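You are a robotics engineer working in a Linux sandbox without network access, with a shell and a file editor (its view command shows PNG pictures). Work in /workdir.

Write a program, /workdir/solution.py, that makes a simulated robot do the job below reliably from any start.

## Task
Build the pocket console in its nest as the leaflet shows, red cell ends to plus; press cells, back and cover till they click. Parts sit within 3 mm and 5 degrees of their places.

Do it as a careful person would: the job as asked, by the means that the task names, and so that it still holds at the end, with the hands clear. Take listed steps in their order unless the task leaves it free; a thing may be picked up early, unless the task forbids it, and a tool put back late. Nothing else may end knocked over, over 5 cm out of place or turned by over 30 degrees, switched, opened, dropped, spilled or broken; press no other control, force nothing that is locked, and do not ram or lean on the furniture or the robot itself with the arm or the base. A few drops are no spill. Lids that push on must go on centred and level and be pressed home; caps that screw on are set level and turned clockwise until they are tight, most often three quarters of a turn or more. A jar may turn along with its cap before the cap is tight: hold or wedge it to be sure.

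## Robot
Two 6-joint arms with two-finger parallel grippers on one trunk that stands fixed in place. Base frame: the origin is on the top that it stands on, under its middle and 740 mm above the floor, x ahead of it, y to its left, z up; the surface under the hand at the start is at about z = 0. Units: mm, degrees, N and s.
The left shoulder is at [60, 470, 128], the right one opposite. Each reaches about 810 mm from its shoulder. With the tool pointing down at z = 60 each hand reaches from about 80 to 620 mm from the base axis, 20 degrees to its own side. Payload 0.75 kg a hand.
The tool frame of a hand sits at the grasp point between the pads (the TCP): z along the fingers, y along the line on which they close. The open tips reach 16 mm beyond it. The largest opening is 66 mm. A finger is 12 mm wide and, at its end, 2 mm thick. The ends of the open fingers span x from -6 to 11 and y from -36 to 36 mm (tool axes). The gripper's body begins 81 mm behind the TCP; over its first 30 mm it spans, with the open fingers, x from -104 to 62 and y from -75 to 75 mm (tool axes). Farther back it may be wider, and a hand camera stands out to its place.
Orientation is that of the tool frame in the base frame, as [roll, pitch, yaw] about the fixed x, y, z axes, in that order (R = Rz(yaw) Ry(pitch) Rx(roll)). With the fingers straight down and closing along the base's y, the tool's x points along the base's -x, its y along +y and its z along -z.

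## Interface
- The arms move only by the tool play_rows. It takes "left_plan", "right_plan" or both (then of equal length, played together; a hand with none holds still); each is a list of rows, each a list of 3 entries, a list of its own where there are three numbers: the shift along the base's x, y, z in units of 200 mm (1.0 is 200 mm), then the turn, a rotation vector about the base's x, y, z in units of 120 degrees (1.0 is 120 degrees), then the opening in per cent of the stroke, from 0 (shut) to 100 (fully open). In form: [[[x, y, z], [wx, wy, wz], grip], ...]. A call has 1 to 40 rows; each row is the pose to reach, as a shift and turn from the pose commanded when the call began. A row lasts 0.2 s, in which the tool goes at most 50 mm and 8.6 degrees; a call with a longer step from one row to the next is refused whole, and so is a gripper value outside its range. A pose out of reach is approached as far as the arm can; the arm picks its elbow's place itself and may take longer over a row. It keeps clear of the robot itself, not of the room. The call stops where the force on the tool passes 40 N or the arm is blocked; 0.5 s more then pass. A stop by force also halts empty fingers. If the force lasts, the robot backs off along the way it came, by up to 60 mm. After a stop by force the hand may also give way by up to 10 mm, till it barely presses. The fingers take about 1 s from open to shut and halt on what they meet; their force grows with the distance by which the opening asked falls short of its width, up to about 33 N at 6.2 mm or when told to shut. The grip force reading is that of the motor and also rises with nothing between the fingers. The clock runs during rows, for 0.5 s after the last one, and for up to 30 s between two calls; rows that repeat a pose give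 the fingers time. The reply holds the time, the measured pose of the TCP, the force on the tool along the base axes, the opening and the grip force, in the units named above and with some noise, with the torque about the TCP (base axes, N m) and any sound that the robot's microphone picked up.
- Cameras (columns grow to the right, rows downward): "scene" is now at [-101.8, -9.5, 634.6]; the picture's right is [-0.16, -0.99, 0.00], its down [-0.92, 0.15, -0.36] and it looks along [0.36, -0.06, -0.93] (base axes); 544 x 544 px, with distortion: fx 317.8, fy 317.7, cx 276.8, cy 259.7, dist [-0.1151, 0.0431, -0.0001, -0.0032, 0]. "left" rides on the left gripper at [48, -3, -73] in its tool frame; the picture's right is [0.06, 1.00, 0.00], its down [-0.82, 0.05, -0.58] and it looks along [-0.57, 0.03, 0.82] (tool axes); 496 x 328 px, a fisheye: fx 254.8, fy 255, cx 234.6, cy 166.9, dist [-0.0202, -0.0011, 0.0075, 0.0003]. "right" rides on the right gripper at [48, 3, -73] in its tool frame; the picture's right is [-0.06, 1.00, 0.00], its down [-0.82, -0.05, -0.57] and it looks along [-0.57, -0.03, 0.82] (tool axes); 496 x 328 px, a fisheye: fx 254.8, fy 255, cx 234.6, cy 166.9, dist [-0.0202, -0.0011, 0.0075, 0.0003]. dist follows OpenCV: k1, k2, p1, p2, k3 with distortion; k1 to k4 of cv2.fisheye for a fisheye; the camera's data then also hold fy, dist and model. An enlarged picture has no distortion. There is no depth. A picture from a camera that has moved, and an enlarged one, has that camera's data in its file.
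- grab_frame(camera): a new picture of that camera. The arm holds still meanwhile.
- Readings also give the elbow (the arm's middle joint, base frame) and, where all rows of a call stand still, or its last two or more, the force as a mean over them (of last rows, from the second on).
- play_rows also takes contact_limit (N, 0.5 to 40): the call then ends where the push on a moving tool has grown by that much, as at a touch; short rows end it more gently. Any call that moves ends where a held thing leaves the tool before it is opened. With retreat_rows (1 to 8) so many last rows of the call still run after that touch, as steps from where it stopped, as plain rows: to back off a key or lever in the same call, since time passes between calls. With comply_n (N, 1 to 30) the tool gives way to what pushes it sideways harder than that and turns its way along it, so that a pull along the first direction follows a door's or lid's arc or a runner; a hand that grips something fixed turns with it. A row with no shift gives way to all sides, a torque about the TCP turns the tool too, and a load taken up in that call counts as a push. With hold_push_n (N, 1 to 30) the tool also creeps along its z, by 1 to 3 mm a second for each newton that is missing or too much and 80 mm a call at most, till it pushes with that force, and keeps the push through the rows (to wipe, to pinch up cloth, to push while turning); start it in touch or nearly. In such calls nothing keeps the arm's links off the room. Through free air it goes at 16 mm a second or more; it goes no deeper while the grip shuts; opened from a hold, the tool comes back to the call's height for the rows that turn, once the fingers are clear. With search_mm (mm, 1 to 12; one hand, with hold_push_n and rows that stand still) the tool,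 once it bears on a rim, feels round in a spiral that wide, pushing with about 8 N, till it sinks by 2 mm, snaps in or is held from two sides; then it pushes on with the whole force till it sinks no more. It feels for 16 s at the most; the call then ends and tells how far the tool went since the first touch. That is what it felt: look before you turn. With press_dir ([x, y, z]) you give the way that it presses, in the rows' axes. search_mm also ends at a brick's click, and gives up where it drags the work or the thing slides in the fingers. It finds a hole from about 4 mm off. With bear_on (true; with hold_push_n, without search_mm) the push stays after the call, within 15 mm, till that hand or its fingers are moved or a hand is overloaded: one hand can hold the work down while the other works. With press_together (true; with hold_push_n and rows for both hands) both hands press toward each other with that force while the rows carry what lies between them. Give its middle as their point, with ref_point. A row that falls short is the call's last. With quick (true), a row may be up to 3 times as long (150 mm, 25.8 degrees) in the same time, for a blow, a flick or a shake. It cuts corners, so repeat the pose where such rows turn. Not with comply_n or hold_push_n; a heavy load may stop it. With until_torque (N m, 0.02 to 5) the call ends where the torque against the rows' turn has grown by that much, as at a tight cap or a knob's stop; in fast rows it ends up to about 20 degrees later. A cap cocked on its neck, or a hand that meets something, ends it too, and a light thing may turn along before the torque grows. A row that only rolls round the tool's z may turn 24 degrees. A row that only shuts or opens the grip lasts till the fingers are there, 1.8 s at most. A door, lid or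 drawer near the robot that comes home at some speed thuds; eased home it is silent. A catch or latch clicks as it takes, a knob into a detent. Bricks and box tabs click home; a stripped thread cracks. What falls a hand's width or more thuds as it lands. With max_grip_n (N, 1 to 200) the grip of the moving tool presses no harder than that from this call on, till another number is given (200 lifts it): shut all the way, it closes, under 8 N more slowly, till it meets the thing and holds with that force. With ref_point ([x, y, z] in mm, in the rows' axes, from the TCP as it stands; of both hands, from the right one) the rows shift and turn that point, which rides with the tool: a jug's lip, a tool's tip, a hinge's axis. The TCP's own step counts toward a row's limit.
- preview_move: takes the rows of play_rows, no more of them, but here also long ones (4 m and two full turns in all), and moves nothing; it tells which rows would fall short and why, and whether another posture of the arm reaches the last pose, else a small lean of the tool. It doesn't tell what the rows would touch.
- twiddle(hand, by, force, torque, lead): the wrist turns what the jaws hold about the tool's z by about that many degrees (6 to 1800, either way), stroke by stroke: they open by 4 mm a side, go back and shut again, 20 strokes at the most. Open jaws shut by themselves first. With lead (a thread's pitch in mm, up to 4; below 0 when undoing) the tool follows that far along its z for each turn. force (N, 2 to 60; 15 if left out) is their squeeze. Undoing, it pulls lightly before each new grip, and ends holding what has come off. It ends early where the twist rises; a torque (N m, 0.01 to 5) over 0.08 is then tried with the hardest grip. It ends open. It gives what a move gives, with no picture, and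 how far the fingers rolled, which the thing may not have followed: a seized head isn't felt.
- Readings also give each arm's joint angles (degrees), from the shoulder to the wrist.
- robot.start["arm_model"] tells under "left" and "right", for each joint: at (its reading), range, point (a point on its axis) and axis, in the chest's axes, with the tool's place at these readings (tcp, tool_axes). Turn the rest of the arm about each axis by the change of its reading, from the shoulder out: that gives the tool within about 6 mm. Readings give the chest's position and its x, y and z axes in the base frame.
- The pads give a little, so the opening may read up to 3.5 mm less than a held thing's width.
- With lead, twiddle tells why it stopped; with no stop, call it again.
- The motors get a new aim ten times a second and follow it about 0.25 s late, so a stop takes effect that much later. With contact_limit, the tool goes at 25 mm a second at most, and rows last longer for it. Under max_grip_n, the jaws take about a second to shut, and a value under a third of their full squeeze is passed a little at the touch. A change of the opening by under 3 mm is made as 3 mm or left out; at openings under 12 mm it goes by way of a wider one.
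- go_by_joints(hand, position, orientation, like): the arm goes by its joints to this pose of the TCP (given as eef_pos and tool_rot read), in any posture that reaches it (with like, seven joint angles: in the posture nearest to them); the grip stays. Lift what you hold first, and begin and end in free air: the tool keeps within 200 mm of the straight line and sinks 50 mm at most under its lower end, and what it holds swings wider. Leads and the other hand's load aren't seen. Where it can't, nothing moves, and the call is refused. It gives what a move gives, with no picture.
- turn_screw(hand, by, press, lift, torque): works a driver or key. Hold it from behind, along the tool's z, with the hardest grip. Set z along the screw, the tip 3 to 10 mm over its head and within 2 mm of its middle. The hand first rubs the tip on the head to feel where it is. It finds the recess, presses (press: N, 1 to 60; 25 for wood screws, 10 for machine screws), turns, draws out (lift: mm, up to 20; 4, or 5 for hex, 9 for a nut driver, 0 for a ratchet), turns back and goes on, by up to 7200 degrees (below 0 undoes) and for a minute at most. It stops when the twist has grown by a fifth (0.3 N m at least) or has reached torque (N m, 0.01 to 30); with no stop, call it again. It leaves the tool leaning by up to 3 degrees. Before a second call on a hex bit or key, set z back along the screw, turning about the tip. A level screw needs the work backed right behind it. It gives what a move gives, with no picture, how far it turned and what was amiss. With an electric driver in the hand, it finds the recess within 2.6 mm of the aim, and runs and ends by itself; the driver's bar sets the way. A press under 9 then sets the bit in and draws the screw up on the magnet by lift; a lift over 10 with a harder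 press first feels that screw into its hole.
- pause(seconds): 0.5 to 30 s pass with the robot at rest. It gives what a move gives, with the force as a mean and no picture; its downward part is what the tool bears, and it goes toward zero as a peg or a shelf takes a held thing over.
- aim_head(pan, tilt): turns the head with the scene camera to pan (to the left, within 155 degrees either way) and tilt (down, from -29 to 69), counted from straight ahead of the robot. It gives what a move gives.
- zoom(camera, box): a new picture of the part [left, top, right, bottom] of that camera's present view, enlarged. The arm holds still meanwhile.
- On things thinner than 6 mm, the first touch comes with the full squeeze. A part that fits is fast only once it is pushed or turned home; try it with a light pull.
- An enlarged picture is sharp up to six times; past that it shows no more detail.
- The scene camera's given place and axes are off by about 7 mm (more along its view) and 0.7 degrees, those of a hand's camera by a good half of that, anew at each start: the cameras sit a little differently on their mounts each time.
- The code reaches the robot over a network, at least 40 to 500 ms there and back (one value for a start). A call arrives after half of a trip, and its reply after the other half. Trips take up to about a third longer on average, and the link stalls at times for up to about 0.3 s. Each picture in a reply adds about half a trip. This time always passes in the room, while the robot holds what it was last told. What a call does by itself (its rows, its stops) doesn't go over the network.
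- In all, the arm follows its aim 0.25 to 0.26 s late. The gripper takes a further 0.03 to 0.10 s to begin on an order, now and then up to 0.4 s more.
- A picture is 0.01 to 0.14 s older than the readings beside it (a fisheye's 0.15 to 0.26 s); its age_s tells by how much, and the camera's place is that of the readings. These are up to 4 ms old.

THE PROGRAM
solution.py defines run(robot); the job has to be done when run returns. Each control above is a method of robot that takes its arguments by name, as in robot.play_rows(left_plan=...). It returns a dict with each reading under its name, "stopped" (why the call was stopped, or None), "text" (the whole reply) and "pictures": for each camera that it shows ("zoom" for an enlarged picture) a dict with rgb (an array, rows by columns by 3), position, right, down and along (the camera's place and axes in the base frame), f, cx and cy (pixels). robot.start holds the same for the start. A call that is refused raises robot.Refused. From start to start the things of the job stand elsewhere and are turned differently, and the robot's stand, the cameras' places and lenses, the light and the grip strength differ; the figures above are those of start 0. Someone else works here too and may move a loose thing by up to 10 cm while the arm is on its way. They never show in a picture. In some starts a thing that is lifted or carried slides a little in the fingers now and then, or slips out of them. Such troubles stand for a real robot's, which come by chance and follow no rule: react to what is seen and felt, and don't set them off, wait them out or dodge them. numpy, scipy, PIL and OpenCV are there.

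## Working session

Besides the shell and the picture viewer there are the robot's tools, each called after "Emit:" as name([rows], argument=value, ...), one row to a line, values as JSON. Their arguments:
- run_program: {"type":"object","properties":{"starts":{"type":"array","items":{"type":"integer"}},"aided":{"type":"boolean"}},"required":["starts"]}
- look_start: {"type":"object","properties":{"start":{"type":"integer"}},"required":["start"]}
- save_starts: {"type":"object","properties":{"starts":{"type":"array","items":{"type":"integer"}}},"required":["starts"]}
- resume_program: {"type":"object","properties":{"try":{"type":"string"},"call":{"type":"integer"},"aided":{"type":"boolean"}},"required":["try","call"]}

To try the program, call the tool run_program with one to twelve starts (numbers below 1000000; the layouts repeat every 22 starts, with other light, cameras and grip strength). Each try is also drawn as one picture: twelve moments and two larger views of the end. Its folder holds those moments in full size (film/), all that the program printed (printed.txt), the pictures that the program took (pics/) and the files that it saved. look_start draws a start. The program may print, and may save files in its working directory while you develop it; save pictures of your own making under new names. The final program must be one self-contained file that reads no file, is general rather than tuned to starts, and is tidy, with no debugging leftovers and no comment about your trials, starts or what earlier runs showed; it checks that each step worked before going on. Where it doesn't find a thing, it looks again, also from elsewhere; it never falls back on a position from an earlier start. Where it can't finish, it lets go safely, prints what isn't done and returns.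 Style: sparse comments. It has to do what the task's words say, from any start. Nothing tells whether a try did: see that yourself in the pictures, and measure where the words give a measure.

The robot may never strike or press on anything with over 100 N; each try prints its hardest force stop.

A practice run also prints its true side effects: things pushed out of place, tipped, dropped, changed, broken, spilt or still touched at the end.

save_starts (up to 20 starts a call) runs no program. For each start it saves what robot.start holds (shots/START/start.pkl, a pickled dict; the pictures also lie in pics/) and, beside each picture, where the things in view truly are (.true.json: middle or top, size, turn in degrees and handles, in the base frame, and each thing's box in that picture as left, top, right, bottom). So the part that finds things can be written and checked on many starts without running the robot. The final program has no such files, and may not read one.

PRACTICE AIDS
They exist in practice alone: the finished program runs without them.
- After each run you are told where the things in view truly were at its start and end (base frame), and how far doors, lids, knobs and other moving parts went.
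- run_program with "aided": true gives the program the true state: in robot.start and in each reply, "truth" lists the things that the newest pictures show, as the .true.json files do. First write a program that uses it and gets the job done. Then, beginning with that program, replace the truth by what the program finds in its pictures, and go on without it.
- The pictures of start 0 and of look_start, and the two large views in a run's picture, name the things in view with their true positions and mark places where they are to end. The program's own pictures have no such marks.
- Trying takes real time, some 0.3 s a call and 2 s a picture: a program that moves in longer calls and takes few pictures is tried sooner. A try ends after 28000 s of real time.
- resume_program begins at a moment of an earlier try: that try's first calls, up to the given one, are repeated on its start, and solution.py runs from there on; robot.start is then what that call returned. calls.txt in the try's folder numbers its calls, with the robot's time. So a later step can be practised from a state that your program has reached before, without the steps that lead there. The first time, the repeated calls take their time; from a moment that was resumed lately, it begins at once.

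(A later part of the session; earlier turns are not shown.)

```bash
cd /workdir && ls && wc -l src/*.py && cat build.sh sm.sh lg.sh && ls runs | tail -20
```

```text
_all.py
an1.py
an2.py
an3.py
an4.py
an5.py
an6.py
an7.py
an8.py
an_map.py
ba.py
board.pkl
build.sh
cross_views.pkl
dev.py
dev2.py
exp
face.pkl
face3.pkl
fing.pkl
hb.py
keys.pkl
kin.pkl
kin1.py
kin2.py
kin3.py
kp.pkl
lg.sh
loose.pkl
m.py
m_board.py
m_board2.py
m_face.py
m_face2.py
m_face3.py
m_fing.py
m_fing2.py
m_fing3.py
m_keys.py
m_keys2.py
m_keys3.py
m_loose.py
m_loose2.py
mock.py
mock0.txt
mock5.txt
mock8.txt
mockrun
mont.py
o1.txt
o2.txt
pics
runs
selfcol.pkl
shots
sm.sh
snap
solution.py
src
start0
t.py
t1.py
t10.py
t11.py
t12.py
t13.py
t14.py
t15.py
t16.py
t17.py
t18.py
t19.py
t2.py
t3.py
t4.py
t5.py
t6.py
t7.py
t8.py
t9.py
tc1.py
tc2.py
tc3.py
tune_cross.py
v
   85 src/a_geom.py
   40 src/b_kin.py
   55 src/c_cam.py
  307 src/d_shape.py
   82 src/d_tint.py
  174 src/e_models.py
   46 src/e_pose.py
  410 src/f_arm.py
  284 src/g_bench.py
  126 src/h_parts.py
  101 src/i_plan.py
  255 src/j_job.py
 1965 total
#!/bin/sh
cat src/*.py exp/log.py exp/$1.py > ${2:-solution.py}
#!/bin/sh
# sm.sh run [t0 t1]: short story of a run
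./lg.sh $1 ${2:-0} ${3:-99999} | grep "attempt\|choose_grasp\|SITS\|GAVE\|study\|resting\|TEXT\|Error\|CRASH\|  File" | sed 's/choose_grasp/cg/; s/\[[0-9]*\] -> //; s/right //; s/attempt/att/; s/the left arm was stopped: stopped in row//; s/the right arm was stopped: stopped in row//' | cut -c1-${4:-105}
#!/bin/sh
# lg.sh run t0 t1 [pattern to drop]
awk -v a=$2 -v b=$3 '{t=$1+0; if ($0 ~ /^ {0,3}[0-9]+[+ ]/) cur=t; if (cur>=a && cur<=b) print}' runs/$1/say.txt | grep -v "${4:-zzzz}" | sed 's/np.float64//g; s/  */ /g' | cut -c1-150
020_start16
020_start17
020_start3
020_start4
020_start5
020_start7
020_start8
020_start9
021_start0
021_start1
021_start10
021_start11
021_start13
021_start15
021_start16
021_start2
021_start5
021_start6
021_start7
021_start9
```

```bash
cd /workdir && cat src/f_arm.py src/g_bench.py
```

```text
# ---------------------------------------------------------------- the arms

class Trouble(Exception):
    """A step did not work out."""


class NoWay(Trouble):
    """A move was not begun, because it cannot be made."""


TIP = pose([3.7, 0, 15.3], rot([0, 0.4, 0]))


def approach(hand):
    """The way in which a hand comes up to its work."""
    return hand[:3, 2] if slant(hand) > 28 else np.array([0, 0, -1.0])


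class Calibration:
    """Kalman filter for the errors of the arms and the head, and for where the fixtures stand."""

    def __init__(self):
        self.x, self.P, self.slots = np.zeros(0), np.zeros((0, 0)), {}

    def enter(self, key, value, spread):
        if key not in self.slots:
            self.slots[key] = slice(len(self.x), len(self.x) + len(value))
            self.x, self.P = np.r_[self.x, value], block_diag(self.P, np.eye(len(value)))
        slot = self.slots[key]
        self.P[slot], self.P[:, slot] = 0, 0
        self.x[slot], self.P[slot, slot] = value, np.diag(np.square(spread))

    def of(self, key):
        return self.x[self.slots[key]]

    def miss(self, eye, fixture, seen, centre, x):
        """How far the fixture's place is from where the eye saw it, and how that changes with the estimate."""
        def at(x):
            return gap(eye.posed(x[self.slots[eye]]) @ seen @ centre, fixture.posed(x[self.slots[fixture]]) @ centre)

        r, J = at(x), np.zeros((6, len(x)))
        for k in np.r_[self.slots[eye], self.slots[fixture]]:
            J[:, k] = (at(x + 0.01 * (np.arange(len(x)) == k)) - r) / 0.01
        return r, J

    def doubt(self, eye, fixture):
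        J = self.miss(eye, fixture, inv(eye.T) @ fixture.T, np.eye(4), self.x)[1]
        return np.sqrt(np.trace((J @ self.P @ J.T)[:3, :3]))

    def observe(self, eye, fixture, found):
        """Takes in a fit of a fixture; what the errors do not explain becomes the eye's trim for that place."""
        seen, centre = inv(eye.T) @ found.T, shift(*apply(inv(found.T), found.centre))
        slot, x, eye.trim = self.slots[fixture], self.x, np.zeros(3)
        self.P[slot, slot] += np.diag(np.square([0.15, 0.15, 0.02, 0.05]))
        noise = 2 * found.doubt + np.diag(np.square([0.3, 0.3, 0.3, 0.12, 0.12, 0.12]))
        for _ in range(2):
            r, J = self.miss(eye, fixture, seen, centre, x)
            r = r + J @ (self.x - x)
            S = J @ self.P @ J.T + noise
            surprise = r @ np.linalg.solve(S, r)
            gain = self.P @ J.T @ np.linalg.inv(S + noise * max(0.0, surprise / 12 - 1))
            x = self.x - gain @ r
        self.x, self.P = x, self.P - gain @ J @ self.P
        eye.trim = self.miss(eye, fixture, seen, centre, x)[0][:3]


class Eye:
    """Something that carries a camera."""

    def __init__(self, robot, name, calibration, picture):
        self.robot, self.name, self.calibration = robot, name, calibration
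        self.lens, self.camera, self.trim = View(picture), np.eye(4), np.zeros(3)

    @property
    def T(self):
        return self.posed(self.calibration.of(self))

    def picture(self, point=None, radius=0.0):
        """The whole picture, or an enlarged one of a ball round a point."""
        lens = self.lens
        lens.T = self.T @ self.camera
        if point is None:
            return self.placed(View(self.robot.grab_frame(camera=self.name)["pictures"][self.name]))
        half = np.clip(radius * scale(lens, point), lens.size[0] / 12, lens.size.min() / 2 - 1)
        u, v = np.clip(lens.project(point), half, lens.size - half)
        box = [float(edge) for edge in (u - half, v - half, u + half, v + half)]
        return self.placed(View(self.robot.zoom(camera=self.name, box=box)["pictures"]["zoom"]))


class Head(Eye):
    def __init__(self, robot, calibration):
        robot.aim_head(pan=0, tilt=68)
        super().__init__(robot, "scene", calibration, robot.grab_frame(camera="scene")["pictures"]["scene"])
        self.mount = self.lens.T
        calibration.enter(self, np.zeros(6), [7, 7, 9, 0.7, 0.7, 0.7])

    def posed(self, errors):
        return shift(*self.trim) @ nudge(self.mount, errors)

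    def placed(self, view):
        view.T, view.own = self.T, []
        return view


class Play:
    """A cloud of guesses at each joint's dead band, narrowed by how the joints answer small commands."""

    BAND = np.array([0.28, 1.05, 0.5, 0.14, 0.25, 0.15])
    CREEP = np.array([0.085, 0.03, 0.1, 0.2, 0.12, 0.2])
    random = np.random.default_rng(0)

    def __init__(self, middle, turning):
        self.turning = turning
        self.middle = middle + self.scatter([0.035, 0.1, 0.07, 0.04, 0.07, 0.07], 0.13)
        self.band = self.BAND * (1 + self.scatter([0.2, 0.08, 0.15, 0.2, 0.25, 0.2], 0))

    def scatter(self, each, turned):
        noise = self.random.normal(size=(200, 9))
        return noise[:, :6] * each + turned * noise[:, 6:] @ self.turning.T

    def motion(self, lag):
        beyond = lag[..., None, :] - self.middle
        return beyond - (1 - self.CREEP) * np.clip(beyond, -self.band, self.band)

    def learn(self, lag, moved):
        guessed = self.motion(lag) + self.scatter(0.035, 0.035)
        state = np.c_[self.middle, self.band]
        a, b = state - state.mean(0), guessed - guessed.mean(0)
        state += (moved - guessed) @ np.linalg.solve(b.T @ b, b.T @ a)
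        self.middle, self.band = state[:, :6] + self.scatter(0.04, 0.045), np.maximum(state[:, 6:], 0.04)

    def best(self, lag, coupling, slopes, goal):
        """The change of the first three joints' commands that comes nearest to a goal for slopes @ motion."""
        wanted = np.linalg.solve(slopes[:3] @ coupling, goal[:3])
        mean, spread = (self.middle.mean(0) - lag)[:3] + wanted, np.diag((self.BAND[:3] + np.abs(wanted) / 2) ** 2)
        for _ in range(6):
            tries = self.random.multivariate_normal(mean, spread, 100)
            misses = self.motion(lag + tries @ coupling.T) @ slopes.T - goal
            cost = np.sum(misses.mean(1) ** 2 + 0.4 * misses.var(1), 1) + 0.1 * np.sum(tries ** 2, 1)
            best = tries[np.argsort(cost)[:12]]
            mean, spread = best[:4].mean(0), 1.5 * np.cov(best.T)
        return best[0]


class Arm(Eye):
    """Moves one hand in the calibrated frame, making up for each joint's sag and friction."""

    FRICTION = np.array([0.2, 1.0, 0.38, 0.08, 0.12, 0.12])
    STIFFNESS = np.array([130.0, 130.0, 227.0, 78.0, 100.0, 20.0])
    HULL = np.array([ball for s in SIGNS for ball in ((-4, s * 35, -46, 141), (-13, s * 34, -109, 168))])

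    def __init__(self, robot, name, calibration, tray):
        start = robot.start
        super().__init__(robot, name, calibration, start["pictures"][name])
        chest = pose(start["chest position"], Rotation.from_matrix(np.array(start["chest axes"]).T).as_matrix())
        self.chain = Chain(start["arm_model"][name], chest)
        self.base, self.tray = self.chain.point[1], tray
        self.stand_by = shift(205, np.sign(self.base[1]) * 330, 170) @ DOWN
        calibration.enter(self, np.zeros(12), [0.8, 0.6, 0.4, 3, 3, 3, 0.4, 0.4, 0.6, 0.25, 0.25, 0.25])
        self.read(start)
        self.camera = inv(self.tool @ TIP) @ self.lens.T
        self.command, self.opening, self.squeeze, self.load = self.tool, 66, 15.0, None
        self.play, self.lost, self.calibrated, self.clicks = None, True, False, 0

    def read(self, reply):
        name = self.name
        self.tool = pose(reply[name + "_eef_pos"],
                         Rotation.from_euler("xyz", reply[name + "_tool_rot"], degrees=True).as_matrix())
        self.q = self.chain.ik(self.tool, np.array(reply[name + "_joint angles"])[self.chain.live])
        self.width, self.reply = reply[name + "_grip_width"], reply

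    def placed(self, view):
        view.T, view.own = self.T @ self.camera, [(jaws(round(2 * self.width) / 2), self.T)]
        return view

    def errors(self, errors=None):
        errors = self.calibration.of(self) if errors is None else errors
        return errors[:6], TIP @ nudge(np.eye(4), errors[6:])

    def posed(self, errors=None, q=None):
        offsets, tip = self.errors(errors)
        return shift(*self.trim) @ self.chain.fk((self.q if q is None else q) + offsets) @ tip

    def solve(self, T, near=None, margin=8):
        """Joint readings that put the hand at T with the wrist unflipped, or None."""
        offsets, tip = self.errors()
        tool = shift(*-self.trim) @ T @ inv(tip)
        if near is None:
            out = tool[:3, 3] - 220 * tool[:3, 2] - self.base
            waist = self.chain.at[0] + self.chain.axis[0, 2] * wrap(np.degrees(
                np.arctan2(out[1], out[0]) - np.arctan2(*(self.chain.point[4] - self.base)[1::-1])))
            near = np.array([waist, 0.0, 110.0, 0.0, 70.0, 0.0])
            axis = self.chain.forward(near)[1][3:, 5]
            level = between(tool[:3, 2], self.chain.fk(near)[:3, 2]) @ tool[:3, :3]
            near[5] = rotvec(level @ self.chain.fk(near)[:3, :3].T) @ axis
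        q = self.chain.ik(tool, near + offsets)
        if np.abs(gap(self.chain.fk(q), tool)).max() > 0.01:
            return None
        q = wrap(q - offsets)
        within = np.all((q > self.chain.range[:, 0] + margin) & (q < self.chain.range[:, 1] - margin))
        return q if within and abs(q[3]) < 110 - 2 * margin and min(q[2], q[4]) > 6 + 2 * margin else None

    def above(self, T, height):
        """The pose that much higher, set more upright where the arm's reach asks for it."""
        upright = pose(T[:3, 3], between(T[:3, 2], [0, 0, -1.0]) @ T[:3, :3])
        poses = [shift(z=height) @ blend(T, upright, s) for s in (0, 0.3, 0.6, 1)]
        return next((P for P in poses if self.solve(P, margin=3) is not None), poses[0])

    def joints(self, T, near=None):
        q = self.solve(T, near, margin=2)
        if q is None:
            raise NoWay(f"the {self.name} arm cannot reach {np.round(T[:3, 3])}")
        return q

    def route(self, poses, q=None):
        """Joint readings through the poses that keep the fingertips on straight lines."""
        path = [self.q if q is None else q]
        for T in poses:
            a = path[-1]
            b = self.joints(T, a if np.linalg.norm(gap(self.posed(q=a), T)[3:]) < 30 else None)
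            A, B = (apply(self.chain.fk(end), TIP[:3, 3]) for end in (a, b))
            length = np.linalg.norm(B - A)
            steps = np.linspace(0, 1, 2 + int(max(length / (14 if self.load else 30), np.abs(b - a).max() / 7)))
            for s in np.r_[steps[1:-1], 0.15 * steps[-2] + 0.85]:
                q = a + s * (b - a)
                on_line = pose(A + s * (B - A), (self.chain.fk(q) @ TIP)[:3, :3])
                path.append(self.chain.ik(on_line @ inv(TIP), q))
            path.append(b)
        return path[1:]

    def batches(self, poses):
        """Cuts commanded poses into the rows of calls."""
        steps, start, last = [], self.command, self.command
        for T in poses:
            d = gap(last, T)
            n = int(max(np.linalg.norm(d[:3]) / 48, np.linalg.norm(d[3:]) / 8.4)) + 1
            steps, last = steps + [blend(last, T, (i + 1) / n) for i in range(n)], T
        while steps:
            rows = []
            while steps and len(rows) < 40 and not (rows and np.linalg.norm(rows[-1][1]) > 1.37):
                last = steps.pop(0)
                d = gap(start, last)
                rows.append([(d[:3] / 200).tolist(), (d[3:] / 120).tolist(), self.opening / 0.66])
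            start = last
            yield {self.name + "_plan": rows}, last

    def lead(self, q):
        """By how much the joints' commands exceed their readings when friction bears none of the arm's weight."""
        reach = np.linalg.norm((self.chain.fk(q)[:3, 3] - self.base)[:2])
        return np.array([0, -0.5 - 0.0017 * reach, -0.3, 0, 0.02, 0])

    def at_rest(self, q):
        return self.chain.fk(q + self.lead(q))

    def send(self, poses):
        for plan, self.command in self.batches(poses):
            self.read(self.robot.play_rows(max_grip_n=self.squeeze, **plan))
            self.clicks += any(sound in self.reply["text"].lower() for sound in ("click", "snap"))
            if self.reply["stopped"]:
                self.command, self.lost, self.play = self.tool, True, None
                raise Trouble(f"the {self.name} arm was stopped: {self.reply['stopped']}")

    def leeway(self, q):
        """About how far the hand keeps from where the robot will not let it go, next to its own foot."""
        away = apply(self.chain.fk(q) @ TIP, self.HULL[:, :3]) - [*self.base[:2], 30]
        away[:, 2] = np.maximum(away[:, 2], 0)
        return np.min(np.linalg.norm(away, axis=1) - self.HULL[:, 3])

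    def can_follow(self, path):
        """Asks the robot whether its own body is out of the way along these readings, and just beside them."""
        rows, turned = [], np.zeros(3)
        for q in path[::-1 - len(path) // 40][::-1]:
            T = self.at_rest(q)
            margin = np.r_[3 * unit((self.base - T[:3, 3])[:2]), -2] * min(1.0, np.abs(q - self.q).max() / 30)
            d = gap(self.command, shift(*margin) @ T)
            turned = min(d[3:], d[3:] - 360 * unit(d[3:]), key=lambda same: np.linalg.norm(same - turned))
            rows.append([(d[:3] / 200).tolist(), (turned / 120).tolist(), self.opening / 0.66])
        return "fall short" not in self.robot.preview_move(**{self.name + "_plan": rows})["text"]

    def keep_up(self, aim):
        if np.abs(self.q - aim).max() > 4:
            self.command, self.lost = self.at_rest(self.q), True
            raise Trouble(f"the {self.name} arm fell short")

    def regain(self):
        """Commands the present pose outright, in free air, so that the command is known again."""
        T = self.at_rest(self.q)
        like = np.zeros(7)
        like[self.chain.live] = self.q
        self.read(self.robot.go_by_joints(hand=self.name, position=T[:3, 3].tolist(), like=like.tolist(),
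                                          orientation=Rotation.from_matrix(T[:3, :3]).as_euler("xyz", True).tolist()))
        self.command, self.lost, self.play = T, False, None

    def follow(self, path):
        """Goes along joint readings, leaning into each joint's friction on the way and easing off at the end."""
        aims, way, last = [], np.zeros(6), self.q
        for q in path:
            way = np.where(np.abs(q - last) > 0.012, np.sign(q - last), way)
            aims.append(self.chain.fk(q + self.lead(q) + way * self.FRICTION))
            last = q
        self.play = None
        self.send(aims + aims[-1:] + [self.chain.fk(last + self.lead(last) + way * self.FRICTION * [0, 0.6, 0, 0, 0, 0])])
        self.keep_up(last)

    def move(self, *poses):
        self.follow(self.route(poses))

    def slopes(self):
        """The fingertips' motion for each joint."""
        tool, J = self.chain.forward(self.q)
        J[:3] += np.radians(np.cross(J[3:].T, tool[:3, :3] @ TIP[:3, 3]).T)
< truncated lines 314-408 >
        self.camera = inv(nudge(np.eye(4), mean)) @ self.camera
        self.set_opening(66)


# ---------------------------------------------------------------- the things on the bench

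class Fixture:
    """A tray, or the face in its nest; the calibration keeps its place."""

    def __init__(self, name, calibration, shape, under=None):
        self.name, self.calibration, self.shape, self.under = name, calibration, shape, under

    @staticmethod
    def posed(place):
        return shift(*place[:3]) @ turn(z=place[3])

    @property
    def T(self):
        return self.posed(self.calibration.of(self))


class Part:
    """A loose part; it is on a fixture, another part or a hand, or on nothing while its place is unknown.

    It goes from its home on a tray to its seat on a base, and meets that seat's rim at the entry height.
    turns is the order of its symmetry about z, and axis the one that it is round about, if any.
    pitch is the hand's lean at which its camera sees enough of the part, and drop the last bit that it slides in by itself.
    One that clicks home may stand proud by so much till it is pressed.
    """

    def __init__(self, name, shape, tray, home, base, seat, entry, grips, presses=(), turns=1, axis=None, pitch=0,
                 squeeze=24.0, drop=0.0, proud=0.0):
        self.name, self.shape, self.tray, self.base, self.seat, self.entry = name, shape, tray, base, seat, entry
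        self.grips, self.presses, self.turns, self.axis = grips, presses, turns, axis
        self.pitch, self.squeeze, self.drop, self.proud = pitch, squeeze, drop, proud
        self.on, self.local = (None, None) if home is None else (tray, shift(*home))
        self.home, self.known, self.clicked, self.misses = self.local, home is not None, False, []
        self.points = np.vstack([skin(solid, max(1.2, shape.size / 25)) for solid in shape.solids])

    @property
    def T(self):
        return self.on.T @ self.local

    @property
    def middle(self):
        return apply(self.T, self.shape.middle)

    def put(self, on, T):
        self.on, self.local = on, inv(on.T) @ T

    def like(self, T, other):
        """Of the poses that look the same as T, the one turned most like the other."""
        if self.axis is not None:
            return pose(T[:3, 3], between(other[:3, self.axis], T[:3, self.axis]) @ other[:3, :3])
        return max((T @ turn(z=360 * k / self.turns) for k in range(self.turns)),
                   key=lambda same: np.trace(same[:3, :3].T @ other[:3, :3]))


class Grip:
    """Jaws closing to a width on a band at a height, their ends reaching past it by the bite; or from end to end."""

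    def __init__(self, width, height, bite=0.0, sides=range(0, 360, 15), endwise=False, y=0.0):
        self.width, self.bite, self.sides, self.endwise, self.centre = width, bite, sides, endwise, (0, y, height)

    def hand(self, side, pitch=0.0):
        tip = turn(x=np.sign(pitch) * 90) if self.endwise else turn(y=pitch)
        return shift(*self.centre) @ turn(z=side) @ tip @ shift(z=-self.bite) @ DOWN

    def pitches(self):
        sizes = np.array([90] if self.endwise else [0, 10, 20, 26, 32, 38, 45, 60, 75, 90, 105, 120, 135, 150])
        return np.unique([sizes, -sizes])


def parts_list(face, keys, boards):
    """The parts in the leaflet's order."""
    across_x, across_y = (-90, 90), (0, 180)
    key_grips = [Grip(12.6, 8.5, 1.6), Grip(12.6, 9.6, 1.4), Grip(12.6, 6.6, 1.2), Grip(11, 5.5, 1.5, endwise=True)]
    board = Part("board", board_shape(), boards, (2, 0, 14.4), face, shift(z=32.8), 4.4,
                 [Grip(48, 0.8, 1.8, across_x, y=y) for y in (0, 45, -45)])
    back = Part("back", back_shape(), boards, (76, 0, 4), face, shift(z=WALL), 3,
                [Grip(57.8, 10, 2, across_x, y=y) for y in (0, 53, -53)],
                [Grip(49, 16.6, 0, across_x), Grip(40, 16.6, 0, across_x, y=45), Grip(40, 16.6, 0, across_x, y=-45)],
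                turns=2, proud=2.5)
    return [
        Part("speaker", speaker_shape(), keys, None, face, shift(-16, 47, FLOOR), 2.6,
             [Grip(12, 6.7, 1.3), Grip(18, 2.4, 1.3), Grip(8.1, 4, 1.5, endwise=True)], axis=2),
        Part("screen", screen_shape(), keys, (52, 46, 10), face, shift(z=FLOOR), 3.8, [Grip(49.5, 4.2, 1.7, across_y)]),
        Part("teal key", round_key_shape(TEAL), keys, None, face, shift(9, 42, 16.8), 5.3, key_grips, axis=2, drop=2),
        Part("orange key", round_key_shape(ORANGE), keys, None, face, shift(1, 57, 16.8), 5.3, key_grips, axis=2, drop=2),
        Part("cross key", cross_key_shape(), keys, None, face, shift(-3, -50, 16.95), 5.2,
             [Grip(25, 9.4, 1.5), Grip(25, 8.2, 1.6), Grip(11, 5.5, 1.5, endwise=True)], turns=4, pitch=-20, drop=1),
        *[Part(name, shoulder_key_shape(), keys, (-50.5, home, 10), face, shift(27.55, seat, FLOOR), 9.9,
               [Grip(7.75, 6.5, 1.7, across_x), Grip(9.4, 4.7, 1.5, across_x, endwise=True)])
          for name, home, seat in (("left shoulder key", 34, 52), ("right shoulder key", -30, -52))],
        Part("oval pad", oval_pad_shape(), keys, (-2, -58, 10), face, shift(5, 49.5, 25.3) @ turn(z=28.07), 2.6,
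             [Grip(14.7, 4.9, 1.4, across_x)], turns=2, squeeze=10),
        Part("round pad", round_pad_shape(), keys, (54, -60, 10), face, shift(-3, -50, 24.9), 2.8,
             [Grip(25.1, 5, 1.1)], turns=4, squeeze=10),
        board,
        *[Part(name, cell_shape(), boards, (home, -46, 14.2), board, shift(seat, 0, 7.3), 8.5,
               [Grip(10, 0, 2.0, across_x)], [Grip(14, 5, 0, across_y)], axis=1, proud=4.5)
          for name, home, seat in (("far cell", -56, 13), ("near cell", -88, -13))],
        back,
        Part("cover", cover_shape(), boards, (-72, 46, 11.6), face, shift(z=WALL + 13.1), 3.7, [Grip(46.4, 5.7, 1.3, across_x)],
             [Grip(20, 7, 0, across_x)], turns=2, proud=2.5)]


GOOD = 0.62
YAWS = np.array([0, 30, -30, 60, -60, 90, -90, 120, -120, 150, -150, 180])


def vantage(point, distance, yaw, slant):
    """The hand's pose whose camera sees a point over the fingers, slant degrees from the upright."""
    T = turn(z=yaw) @ turn(y=20 - slant) @ DOWN
    seen = np.array([44, 0, -88]) + rot([0, -20, 0]) @ [0, 0, distance]
    return pose(point - T[:3, :3] @ seen, T[:3, :3])


class Bench:
    """What stands where, and how to get a hand there and look at it."""

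    def __init__(self, robot):
        self.robot, self.calibration = robot, Calibration()
        self.head = Head(robot, self.calibration)
        self.face = Fixture("face", self.calibration, face_shape(), nest_shape())
        self.keys = Fixture("key tray", self.calibration, key_tray_shape())
        self.boards = Fixture("board tray", self.calibration, board_tray_shape())
        self.left = Arm(robot, "left", self.calibration, self.boards)
        self.right = self.busy = Arm(robot, "right", self.calibration, self.keys)
        self.fixtures, self.parts = [], parts_list(self.face, self.keys, self.boards)

    def bodies(self, *without):
        known = [part for part in self.parts if self.ground(part) is not None]
        return ([TABLE, FEET] + [(fixture.under, fixture.T) for fixture in self.fixtures if fixture.under]
                + [(thing.shape, thing.T) for thing in self.fixtures + known if thing not in without])

    def ground(self, thing):
        """The fixture or hand that a thing rests on in the end."""
        while isinstance(thing, Part):
            thing = thing.on
        return thing if isinstance(thing, Arm) or thing in self.fixtures else None

    def nearest(self, point):
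        return min(self.fixtures, key=lambda f: (f.under or f.shape).clearance(apply(inv(f.T), [point]), 400))

    def level(self, point, *without):
        """The height of what lies under a point."""
        return 200 - cast(self.bodies(*without), np.r_[point[:2], 200], np.array([[0, 0, -1.0]]))[0][0]

    def clearance(self, points, bodies, within=4.0):
        return min(shape.clearance(apply(inv(T), points), within) for shape, T in bodies)

    def room_for(self, hand, width, bodies):
        """The gap that the fingers keep; the hand's bulk must keep 8 mm more."""
        fingers, bulk = hand_points(width)
        return min(self.clearance(apply(hand, fingers), bodies),
                   self.clearance(apply(hand, bulk), bodies + [POST_AND_LEAFLET], 12) - 8)

    # ---- moving

    def way(self, arm, T, *onward):
        """Joint readings that lead to a pose over the top of whatever stands between, if one can go on from there."""
        points = np.vstack(hand_points(round(arm.width)) + ((apply(arm.load.local, arm.load.points),) if arm.load else ()))
        a, b = arm.T[:2, 3], T[:2, 3]
        line = np.linspace(a, b, 2 + int(np.linalg.norm(b - a) / 15))
        reach, top = 45 + (arm.load.shape.size if arm.load else 0), 13.0
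        for shape, P in self.bodies(arm.load)[2:]:
            near = cdist(apply(P, shape.middles)[:, :2], line).min(1) < shape.radii + reach
            top = max([top] + [apply(P, np.r_[s.low, s.high])[:, 2].max() for s, n in zip(shape.solids, near) if n])
        for floor, via in ((0, []), (70, []), (110, []), (160, []), (110, [arm.stand_by])):
            rises = [max(0.0, top + 8 - apply(P, points)[:, 2].min(), floor - P[2, 3]) for P in (arm.T, T)]
            up, over = ([arm.above(P, rise)] * int(rise > 1) for P, rise in zip((arm.T, T), rises))
            with suppress(NoWay):
                path = arm.route(up + via + over + [T])
                rooms = [self.room_for(arm.posed(q=q), round(arm.width), [TABLE, FEET]) for q in [arm.q] + path]
                if min(rooms) > min(rooms[0], rooms[-1], 2) - 1 and arm.can_follow(path + arm.route(onward, path[-1])):
                    return path
        return None

    def travel(self, arm, T):
        path = self.way(arm, T)
        if path is None:
            raise NoWay(f"the {arm.name} hand has no way to {np.round(T[:3, 3])}")
        arm.follow(path)
        if arm.lost:
            arm.regain()

    def park(self, arm):
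        if np.linalg.norm(gap(arm.T, arm.stand_by)) > 30:
            self.travel(arm, arm.stand_by)

    def take_turn(self, arm):
        self.park(self.left if arm is self.right else self.right)
        self.busy = arm
        if not arm.calibrated:
            self.calibrate(arm)

    def view_from(self, arm, point, distance, yaws, slant):
        """Goes to the first of the vantages that is free and in easy reach, and tells its yaw."""
        bodies = self.bodies(arm.load)
        for further in (0, 30, 60, 100):
            for yaw in yaws:
                T = vantage(point, distance + further, yaw, slant)
                q = arm.solve(T)
                if q is not None and arm.leeway(q) > 8 and self.room_for(T, round(arm.width), bodies) > 3.9:
                    with suppress(NoWay):
                        self.travel(arm, T)
                        return yaw
        raise NoWay(f"the {arm.name} hand has no view of {np.round(point)}")

    # ---- fixtures

    def around(self, *without):
        bodies = self.bodies(*without)
        return lambda view: bodies + view.own

    def hunt(self, view, fixture, reach):
        """Fits a fixture that may be well off its expected place."""
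        others, shape, best = self.around(fixture)(view), fixture.shape, Fit(fixture.T)
        sight, wide = unit(view.T[:3, 3] - fixture.T[:3, 3]), (20, 20, 20, 5, 5, 5)
        for depth in (0, 8, -8, 16, -16):
            T = slide(view, shape, shift(*depth * sight) @ fixture.T, others, reach, (-6, -3, 0, 3, 6))[0]
            for span in (6, 3):
                moved = [(s, T @ inv(fixture.T) @ P) for s, P in others[2:-len(view.own) or None]]
                found = fit([view], shape, T, moved + view.own + [(TABLE[0], T)], span, wide)
                T = found.T
            best = max(best, found, key=lambda f: f.score * min(1, f.count / 60))
        return best

    def survey(self, eye, fixture, views=None, centre=None):
        """Measures a fixture, and with it the eye's own errors; tells whether it was made out."""
        views = views or [eye.picture()]
        doubt, found = self.calibration.doubt(eye, fixture), Fit(fixture.T)
        if doubt < 2:
            found = fit(views, fixture.shape, fixture.T, self.around(fixture), 1.5, (2, 2, 1.5, 1, 1, 1), centre=centre)
        if found.score < GOOD + 0.08:
            found = max(found, self.hunt(views[0], fixture, np.clip(3 * doubt, 10, 40)), key=lambda f: f.score)
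        if found.score < GOOD or found.count < 40:
            return False
        if np.linalg.norm(gap(found.T, fixture.T)[:2]) > 2.5 + 4 * doubt:
            self.calibration.enter(fixture, self.calibration.of(fixture), [20, 20, 0.3, 10])
        self.calibration.observe(eye, fixture, found)
        return True

    def overview(self, fixture):
        return self.head.picture(fixture.T[:3, 3] + [0, 0, 10], 1.15 * fixture.shape.size + 25)

    def find_fixture(self, fixture):
        """Searches the head's picture for a fixture."""
        if fixture in self.fixtures:
            self.fixtures.remove(fixture)
        group = [(shape, np.eye(4)) for shape in (fixture.shape, fixture.under) if shape]
        group += [(part.shape, part.local) for part in self.parts if part.on is fixture]
        sheet = Sheet(self.head.picture(), self.bodies(), np.array([160, 0, 10.0]), (180, 430), 3.0)
        self.fixtures.append(fixture)
        merit, yaw = sheet.merit(group, np.arange(-60, 61, 4))
        for spot in sheet.peaks(merit, fixture.shape.size, 3):
            self.calibration.enter(fixture, [*sheet.points[spot][:2], 0, yaw[spot]], [12, 12, 0.7, 3])
            if self.survey(self.head, fixture, [self.overview(fixture)]):
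                return
        self.fixtures.remove(fixture)
        raise Trouble(f"the {fixture.name} was not found")

    def look_round(self):
        """Lets the head check that the fixtures stand where they are thought to."""
        self.park(self.left)
        self.park(self.right)
        for fixture in (self.face, self.keys, self.boards):
            if fixture not in self.fixtures or not self.survey(self.head, fixture, [self.overview(fixture)]):
                self.find_fixture(fixture)

    def calibrate(self, arm):
        inward = -np.sign(arm.base[1])
        self.park(arm)
        arm.find_fingers()
        for fixture, distance, yaw, slant in ((arm.tray, 220, 0, 20), (arm.tray, 190, 90 * inward, 40),
                                              (self.face, 180, 90 * inward, 15), (self.face, 170, 0, 30)):
            for attempt in range(3):
                self.view_from(arm, fixture.T[:3, 3], distance + 25 * attempt, yaw + YAWS, slant)
                if self.survey(arm, fixture):
                    break
                if attempt:
                    self.look_round()
            else:
                raise Trouble(f"the {arm.name} hand could not measure the {fixture.name}")
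        arm.calibrated = True
```

```bash
cd /workdir && sed -n 312,410p src/f_arm.py; cat src/h_parts.py src/i_plan.py
```

```text
        tool, J = self.chain.forward(self.q)
        J[:3] += np.radians(np.cross(J[3:].T, tool[:3, :3] @ TIP[:3, 3]).T)
        return J

    def wind(self, force):
        """How far the joints' commands must lead for the fingertips to exert a force."""
        return np.degrees(np.degrees(force @ self.slopes()[:3])) / 1000 / self.STIFFNESS

    def left(self, T):
        """The shift of the load, or of the empty fingertips, that is left till the hand is at T."""
        point = self.load.local if self.load else np.eye(4)
        return gap(self.T @ point, T @ point)[:3]

    def align(self, T, within):
        """Turns the hand like T; the robot follows turns only to some tenths of a degree."""
        for _ in range(5):
            miss = gap(self.T, T)[3:]
            if abs(miss[2]) < within and np.linalg.norm(miss[:2]) < within + 0.6:
                return
            self.play = None
            self.send([nudge(self.command @ TIP, np.r_[np.zeros(3), miss]) @ inv(TIP)] * 2)
            self.keep_up(self.chain.ik(self.command, self.q))

    def step(self, move, T, force=np.zeros(3), least=-np.inf):
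        """Shifts the fingertips a little, turned like T; learns from it if they made the least share of the move."""
        before, slopes, wind = self.q, self.slopes(), self.wind(force)
        aim = self.chain.ik(self.command, before)
        rates = np.linalg.inv(self.chain.forward(aim)[1])
        self.play = self.play or Play(self.lead(before), rates[:, 3:])
        shifting = np.linalg.inv(rates[:3, :3])
        weights = np.r_[1, 1, 0.85, np.full(3, 0.1 + (self.load.shape.size / 200 if self.load else 0))]
        goal = np.r_[move, np.clip(gap(self.T, T)[3:], -1, 1)]
        change = self.play.best(aim - before - wind, rates[:, :3] @ shifting, weights[:, None] * slopes, weights * goal)
        self.send([shift(*shifting @ change) @ self.command] * 2)
        aim = self.chain.ik(self.command, before) - wind
        self.keep_up(aim - self.lead(before))
        if slopes[:3] @ (self.q - before) @ move / (move @ move + 1e-6) > least:
            self.play.learn(aim - before, self.q - before)

    def creep(self, T, within=(0.4, 0.7), pace=3.0, tries=14):
        """Steps to T through free air, keeping to the line of approach."""
        axis = approach(T)
        for _ in range(tries):
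            left = self.left(T)
            along, across = left @ axis, left - (left @ axis) * axis
            if np.linalg.norm(across) < within[0] and abs(along) < within[1]:
                break
            on = np.clip(0.75 * along, -pace, pace) * np.clip(2 - np.linalg.norm(across) / (within[0] + 0.6), 0, 1)
            self.step(np.clip(across, -4, 4) + on * axis, T)

    def guide(self, T, bound=0.0, pace=1.5):
        """Goes to T along the line of approach, unless something stops the hand; gives the way that is left.

        Over the last stretch, as long as bound, it lets itself be led a little to the side.
        """
        axis = approach(T) * np.sign(self.left(T) @ approach(T))
        force, along = 0.0, self.left(T) @ axis
        while along > 0.4 and force < 2.5:
            across, before = np.clip(self.left(T) - along * axis, -1.2, 1.2), along
            if along < bound:
                across *= max(0.0, 1 - 0.5 / (np.linalg.norm(across) + 1e-6))
            self.step(across + min(along + 0.1, pace) * axis, T, force * axis, 0.2)
            along = self.left(T) @ axis
            force = force + 0.7 if before - along < 0.3 else max(0.0, force - 0.4 * (before - along))
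        self.step(np.zeros(3), T, least=np.inf)
        return self.left(T) @ axis

    def push(self):
        """Winds the joints up so that the fingertips press straight down by some newtons more."""
        aim = self.chain.ik(self.command, self.q)
        self.send([self.chain.fk(aim + self.wind([0, 0, -force])) for force in (1.0, 2.0, 3.0)])

    def set_opening(self, width):
        width = int(np.clip(round(width), 0, 66))
        if width != self.opening:
            self.opening = width
            self.send([self.command] * 3)

    def find_fingers(self):
        """Measures how the camera sits on the hand."""
        views = []
        for width in (66, 24):
            self.set_opening(width)
            tips = [apply(self.T, [0, y, -4]) for y in ((-33, 33) if width > 30 else (0,))]
            views.append([self.picture(tip, 24) for tip in tips])
            for view in views[-1]:
                view.T = self.camera
        spread, guesses = (5, 5, 5, 0.4, 0.4, 0.4), []
        for start in product(range(-6, 7, 3), repeat=3):
            T = fit(views[0], jaws(66), shift(*start), reach=3, spread=spread, prior=np.eye(4), count=100).T
            guesses.append([fit(group, jaws(width), T, reach=1, spread=spread, prior=np.eye(4), centre=np.zeros(3))
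                            for group, width in zip(views, (66, 24))])
        fits = max(guesses, key=lambda pair: pair[0].score + pair[1].score)
        if min(found.score for found in fits) < 0.6:
            raise Trouble(f"the {self.name} fingers were not made out")
        weights = [np.linalg.inv(found.doubt) for found in fits]
        mean = np.linalg.solve(sum(weights), sum(w @ gap(np.eye(4), found.T) for w, found in zip(weights, fits)))
        self.camera = inv(nudge(np.eye(4), mean)) @ self.camera
        self.set_opening(66)


# ---------------------------------------------------------------- finding and measuring parts

class Finder(Bench):
    def arm_for(self, part, point):
        own, other = (self.left, self.right) if part.tray is self.boards else (self.right, self.left)
        return own if np.linalg.norm((point - own.base)[:2]) < 595 else other

    def glance(self, arm, point):
        """Checks the hand against the fixture next to a point; tells whether that was made out."""
        fixture = self.nearest(point)
        found = fit([arm.picture()], fixture.shape, fixture.T, self.around(fixture), 2.0, (2, 2, 1.5, 1, 1, 1),
                    centre=apply(inv(fixture.T), point))
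        seen = found.score > GOOD - 0.1 and found.count > 40
        if seen:
            self.calibration.observe(arm, fixture, found)
        return seen

    def colours(self, view, part, middle, half, pitch):
        """A view laid out round a point, and how much each spot in it looks like the part."""
        sheet = Sheet(view, self.around(part)(view) + [POST_AND_LEAFLET], middle, (half, half), pitch)
        yaws = [0] if part.axis == 2 or part.turns == 4 else np.arange(0, 360 / part.turns, 10)
        return sheet, sheet.merit([(part.shape, shift(*-part.shape.middle))], yaws)[0]

    def spots(self, view, part, middle, half, pitch, count):
        sheet, merit = self.colours(view, part, middle, half, pitch)
        return [(merit[k], sheet.points[k]) for k in sheet.peaks(merit, part.shape.size + 3, count) if merit[k] > 0.1]

    def candidates(self, part, last):
        """Places where a part may be: near its last, as the head sees the bench, and as the hands do."""
        if last is not None:
            yield last
        origin, seen = part.tray.T[:3, 3] if last is None else last, []
        fixtures = sorted(self.fixtures, key=lambda fixture: np.linalg.norm(fixture.T[:3, 3] - origin))
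        self.look_round()
        for fixture in fixtures:
            middle = fixture.T[:3, 3] + [0, 0, 20 if fixture is self.face else 10]
            seen += self.spots(self.head.picture(middle, 170), part, middle, 160, 1.2, 3)
        reach = 130 if last is None else 40
        seen.sort(key=lambda spot: 0.003 * max(0.0, np.linalg.norm(spot[1] - origin) - reach) - spot[0])
        yield from [point for _, point in seen[:5]]
        for fixture, (x, y) in product(fixtures, ((0, 0), (-60, -60), (60, -60), (60, 60), (-60, 60))):
            middle = fixture.T[:3, 3] + [x, y, 10]
            arm = self.arm_for(part, middle)
            with suppress(NoWay):
                self.take_turn(arm)
                self.view_from(arm, middle, 220, YAWS + (180 if x < 0 else 0), 20)
                yield from [point for _, point in self.spots(arm.picture(), part, middle, 110, 1.0, 1)]

    def resting_places(self, part, point):
        """Places round a point where the middle of a part can lie, and how likely each one is."""
        size, eye = part.shape.size, np.r_[point[:2], 5000]
        grid = lattice(np.r_[point[:2], 0], (30 + size / 2,) * 2, 2.0)
        ground = 5000 - cast(self.bodies(part), eye, unit(grid - eye).reshape(-1, 3))[0].reshape(grid.shape[:2])
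        propped = ndimage.maximum_filter(ground, int(size))
        places = grid[:, :, None] + np.outer(np.arange(3, 60, 2.5), [0, 0, 1])
        rest = places[..., 2] - (part.shape.middle[2] - part.shape.corners[:, 2].min())
        amiss = np.maximum(0, np.maximum(ground[..., None] - rest, (rest - propped[..., None]) / 2))
        amiss += 0.1 * np.abs(rest - ground[..., None])
        away = np.linalg.norm((places - point)[..., :2], axis=-1)
        chance = np.exp(-0.5 * (amiss / 3) ** 2 - 0.5 * (away / (12 + size / 3)) ** 2)
        return places[chance > 0.02], chance[chance > 0.02]

    def study(self, part, point):
        """Looks at a place from several sides, and takes note of the part if it is there."""
        arm, size = self.arm_for(part, point), part.shape.size
        self.take_turn(arm)
        arm.set_opening(66)
        places, chance = self.resting_places(part, point)
        views, yaws, votes = [], [], 0
        for slant in (15, 50, 50):
            order = sorted(YAWS, key=lambda yaw: -min([100] + [abs(wrap(yaw - other)) for other in yaws[1:]]))
            yaws.append(self.view_from(arm, point, 100 + 2 * size, order, slant))
            self.glance(arm, point)
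            half = 2 * size + (14 if views else 30)
            views.append(arm.picture(point, half))
            sheet, merit = self.colours(views[-1], part, point, half, size / 14)
            votes = votes + sheet.behind(np.maximum(merit, 0), places) * chance
            point = places[votes.argmax()]
            if votes.max() < 0.04:
                return False
        found = recognise(views, part, point, self.around(part))
        T = found.T
        sunk = self.clearance(apply(T, part.points), [(self.face.shape, self.face.T)]) < -1.5
        if found.score < GOOD - 0.04 or found.count < 80 or sunk:
            return False
        if part.axis == 1:
            T = part.like(T, turn(z=np.degrees(np.arctan2(-T[0, 1], T[1, 1]))))
        part.put(self.nearest(point), self.settled(part, T))
        part.known = True
        return True

    def settled(self, part, T):
        """The pose set right on the ground, if it is nearly so."""
        middle = apply(T, part.shape.middle)
        flat = shift(*middle) @ pose(R=between(T[:3, 2], [0, 0, 1.0])) @ shift(*-middle) @ T
        height = flat[2, 3] - self.level(middle, part)
        return shift(z=-height) @ flat if lean(T) < 3.5 and abs(height) < 0.8 else T

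    def locate(self, part):
        last, empty = part.middle if self.ground(part) is not None else None, []
        part.on = None
        for point in self.candidates(part, last):
            if all(np.linalg.norm((point - other)[:2]) > 12 for other in empty):
                with suppress(Trouble):
                    if self.study(part, point):
                        return
                    empty.append(point)
        raise Trouble(f"the {part.name} was not found")

    def close_up(self, arm, part):
        return arm.picture(part.middle, part.shape.size + 9) if part.shape.size < 50 else arm.picture()

    def measure(self, view, part, spread, prior=None, axes=np.eye(3)):
        """The pose of a part that is about where it is thought to be; None if it is not made out there."""
        def refine(T):
            return fit([view], part.shape, T, around, 1.5, spread, part.T if prior is None else prior, axes)

        around = self.around(part)
        best = refine(part.T)
        if best.score < GOOD + 0.12:
            best = max(best, refine(slide(view, part.shape, part.T, around(view), 5.0, (-6, 0, 6))[0]), key=lambda f: f.score)
        if part.pitch:
            best = max([best] + [refine(best.T @ turn(z=spin)) for spin in (-16, -8, 8, 16)], key=lambda f: f.evidence)
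        return part.like(best.T, part.T) if best.score > GOOD - 0.1 and best.count > 15 else None


# ---------------------------------------------------------------- handling

def cramp(room):
    """A cost that rises as the fingers' room shrinks."""
    return 4.0 / (min(room, 3.0) + 1.2) - 0.95


class Planner(Finder):
    def reachable(self, arm, hand, leeway=10.0):
        readings = [arm.solve(T) for T in (hand, hand @ shift(z=-25))]
        return all(q is not None and arm.leeway(q) > leeway for q in readings)

    def swing(self, arm, hand):
        """A small cost for hands that are tilted, turned far from the arm's own direction, or close to its foot."""
        q = arm.solve(hand)
        return (0.02 * slant(hand) + 0.002 * abs(q[5]) + 0.01 * max(0.0, abs(q[5]) - 140)
                + 0.06 * max(0.0, 15 - arm.leeway(q)))

    def seating(self, arm, part, hold, width):
        """The cost and pose, on its base, of the best way to seat a part that is held so; or None."""
        best, bodies = None, self.bodies(part)
        if abs(hold[0, 3]) > 25 or part.pitch and abs(np.degrees(np.arcsin(hold[0, 2])) - part.pitch) > 7:
            return None
        for spin in np.arange(0, 360, 15 if part.axis == 2 else 360 / part.turns):
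            seat = part.seat @ turn(z=spin)
            hand = shift(z=0.5 + part.drop) @ part.base.T @ seat @ inv(hold)
            if slant(hand) < 29 and self.reachable(arm, hand):
                tight, wide = (self.room_for(hand, round(width) + spare, bodies) for spare in (3, 7))
                cost = self.swing(arm, hand) + cramp(max(tight, -1)) + 0.3 * cramp(max(wide, -0.5))
                if tight > -0.3 and (best is None or cost < best[0]):
                    best = cost, seat
        return best

    def resting(self, arm, part, hold, width):
        """The pose in which to lay a held part on the hand's tray as nearly upright as may be; or None."""
        bodies, tray, options = self.bodies(part), arm.tray, []
        if part.home is not None and part.tray is tray:
            home = part.like(tray.T @ part.home, part.T)
            if slant(home @ inv(hold)) < 50 and self.reachable(arm, home @ inv(hold)):
                return home
        ball = np.c_[circle(0, 0, part.shape.size + 1, 12), np.full(12, 3.0)]
        spots = [apply(tray.T, spot) for spot in lattice([0, 0, 4.0], (72, 72), 6.0).reshape(-1, 3)]
        raised = [(shape, T) for shape, T in bodies if shape is not tray.shape]
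        raised.append((Shape([s for s in tray.shape.solids if s.middle[2] > 4]), tray.T))
        spots.sort(key=lambda spot: -self.clearance(np.vstack([ball, [0, 0, 3]]) + spot, raised[2:], 8.0)
                   + 0.02 * np.linalg.norm(spot - tray.T[:3, 3] - [20, 40, 0]))
        upright = pose(R=between(hold[:3, 2], [0, 0, -1.0]))
        lacking = rotvec(upright)
        for allowed in (50, 44, 38, 30, 20, 10, 0):
            tipped = pose(R=rot(lacking * min(1.0, allowed / max(np.linalg.norm(lacking), 1e-6))))
            for spot in spots[:2]:
                for yaw in YAWS:
                    hand = turn(z=yaw) @ DOWN @ tipped
                    points = apply(hand @ hold, part.points)
                    hand = shift(*spot - [*apply(hand @ hold, part.shape.middle)[:2], points[:, 2].min()]) @ hand
                    if self.reachable(arm, hand):
                        room = self.room_for(hand, round(width) + 4, bodies)
                        if room > 0.3:
                            options.append((self.swing(arm, hand) + cramp(room), hand @ hold))
            if options:
                return min(options, key=lambda option: option[0])[1]
        return None

    def choose_grasp(self, arm, part):
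        """The grip, the hand's pose on the part and the opening that serve best."""
        bodies, options, best = self.bodies(part), [], None
        for rank, grip in enumerate(part.grips):
            for pitch in grip.pitches():
                fingers = apply(grip.hand(grip.sides[0], pitch), hand_points(grip.width + 1.0)[0])
                if part.shape.clearance(fingers, 1.0) < 0:
                    continue
                amiss = abs(pitch - part.pitch)
                detours = ((amiss > (5 if part.pitch else 27)) + 0.6 * (abs(pitch) > 62) + 0.6 * (abs(pitch) > 92)
                           + grip.endwise + (grip.centre[1] != 0))
                for side in grip.sides:
                    hand = part.T @ grip.hand(side, pitch)
                    if slant(hand) < 52:
                        options.append((0.3 * rank + 0.03 * amiss + 0.02 * slant(hand) + 4 * detours, grip, side, pitch))
        seatings = {}
        for least, grip, side, pitch in sorted(options, key=lambda option: option[0]):
            if best and least + 0.4 > best[0]:
                break
            local = grip.hand(side, pitch)
            hand = part.T @ local
            if not self.reachable(arm, hand, -2):
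                continue
            room, spare = max((self.room_for(hand, round(grip.width) + spare, bodies) * spare / 8, spare) for spare in (8, 4))
            if room < -0.8:
                continue
            key = grip, pitch, side if part.axis != 2 else 0
            if key not in seatings:
                seatings[key] = (self.seating(arm, part, inv(local), grip.width) or [4.0 * (least < 4)])[0]
            cost = least + self.swing(arm, hand) - 0.02 * slant(hand) + cramp(room) + seatings[key]
            cost += 8 * (room < -0.3) + sum(np.linalg.norm(gap(hand, other)) < 20 for other in part.misses)
            if (best is None or cost < best[0]) and self.way(arm, hand @ shift(z=-24), hand):
                best = cost, grip, local, round(grip.width) + spare
        if best is None:
            raise Trouble(f"there is no way to take hold of the {part.name}")
        return best[1:]
```

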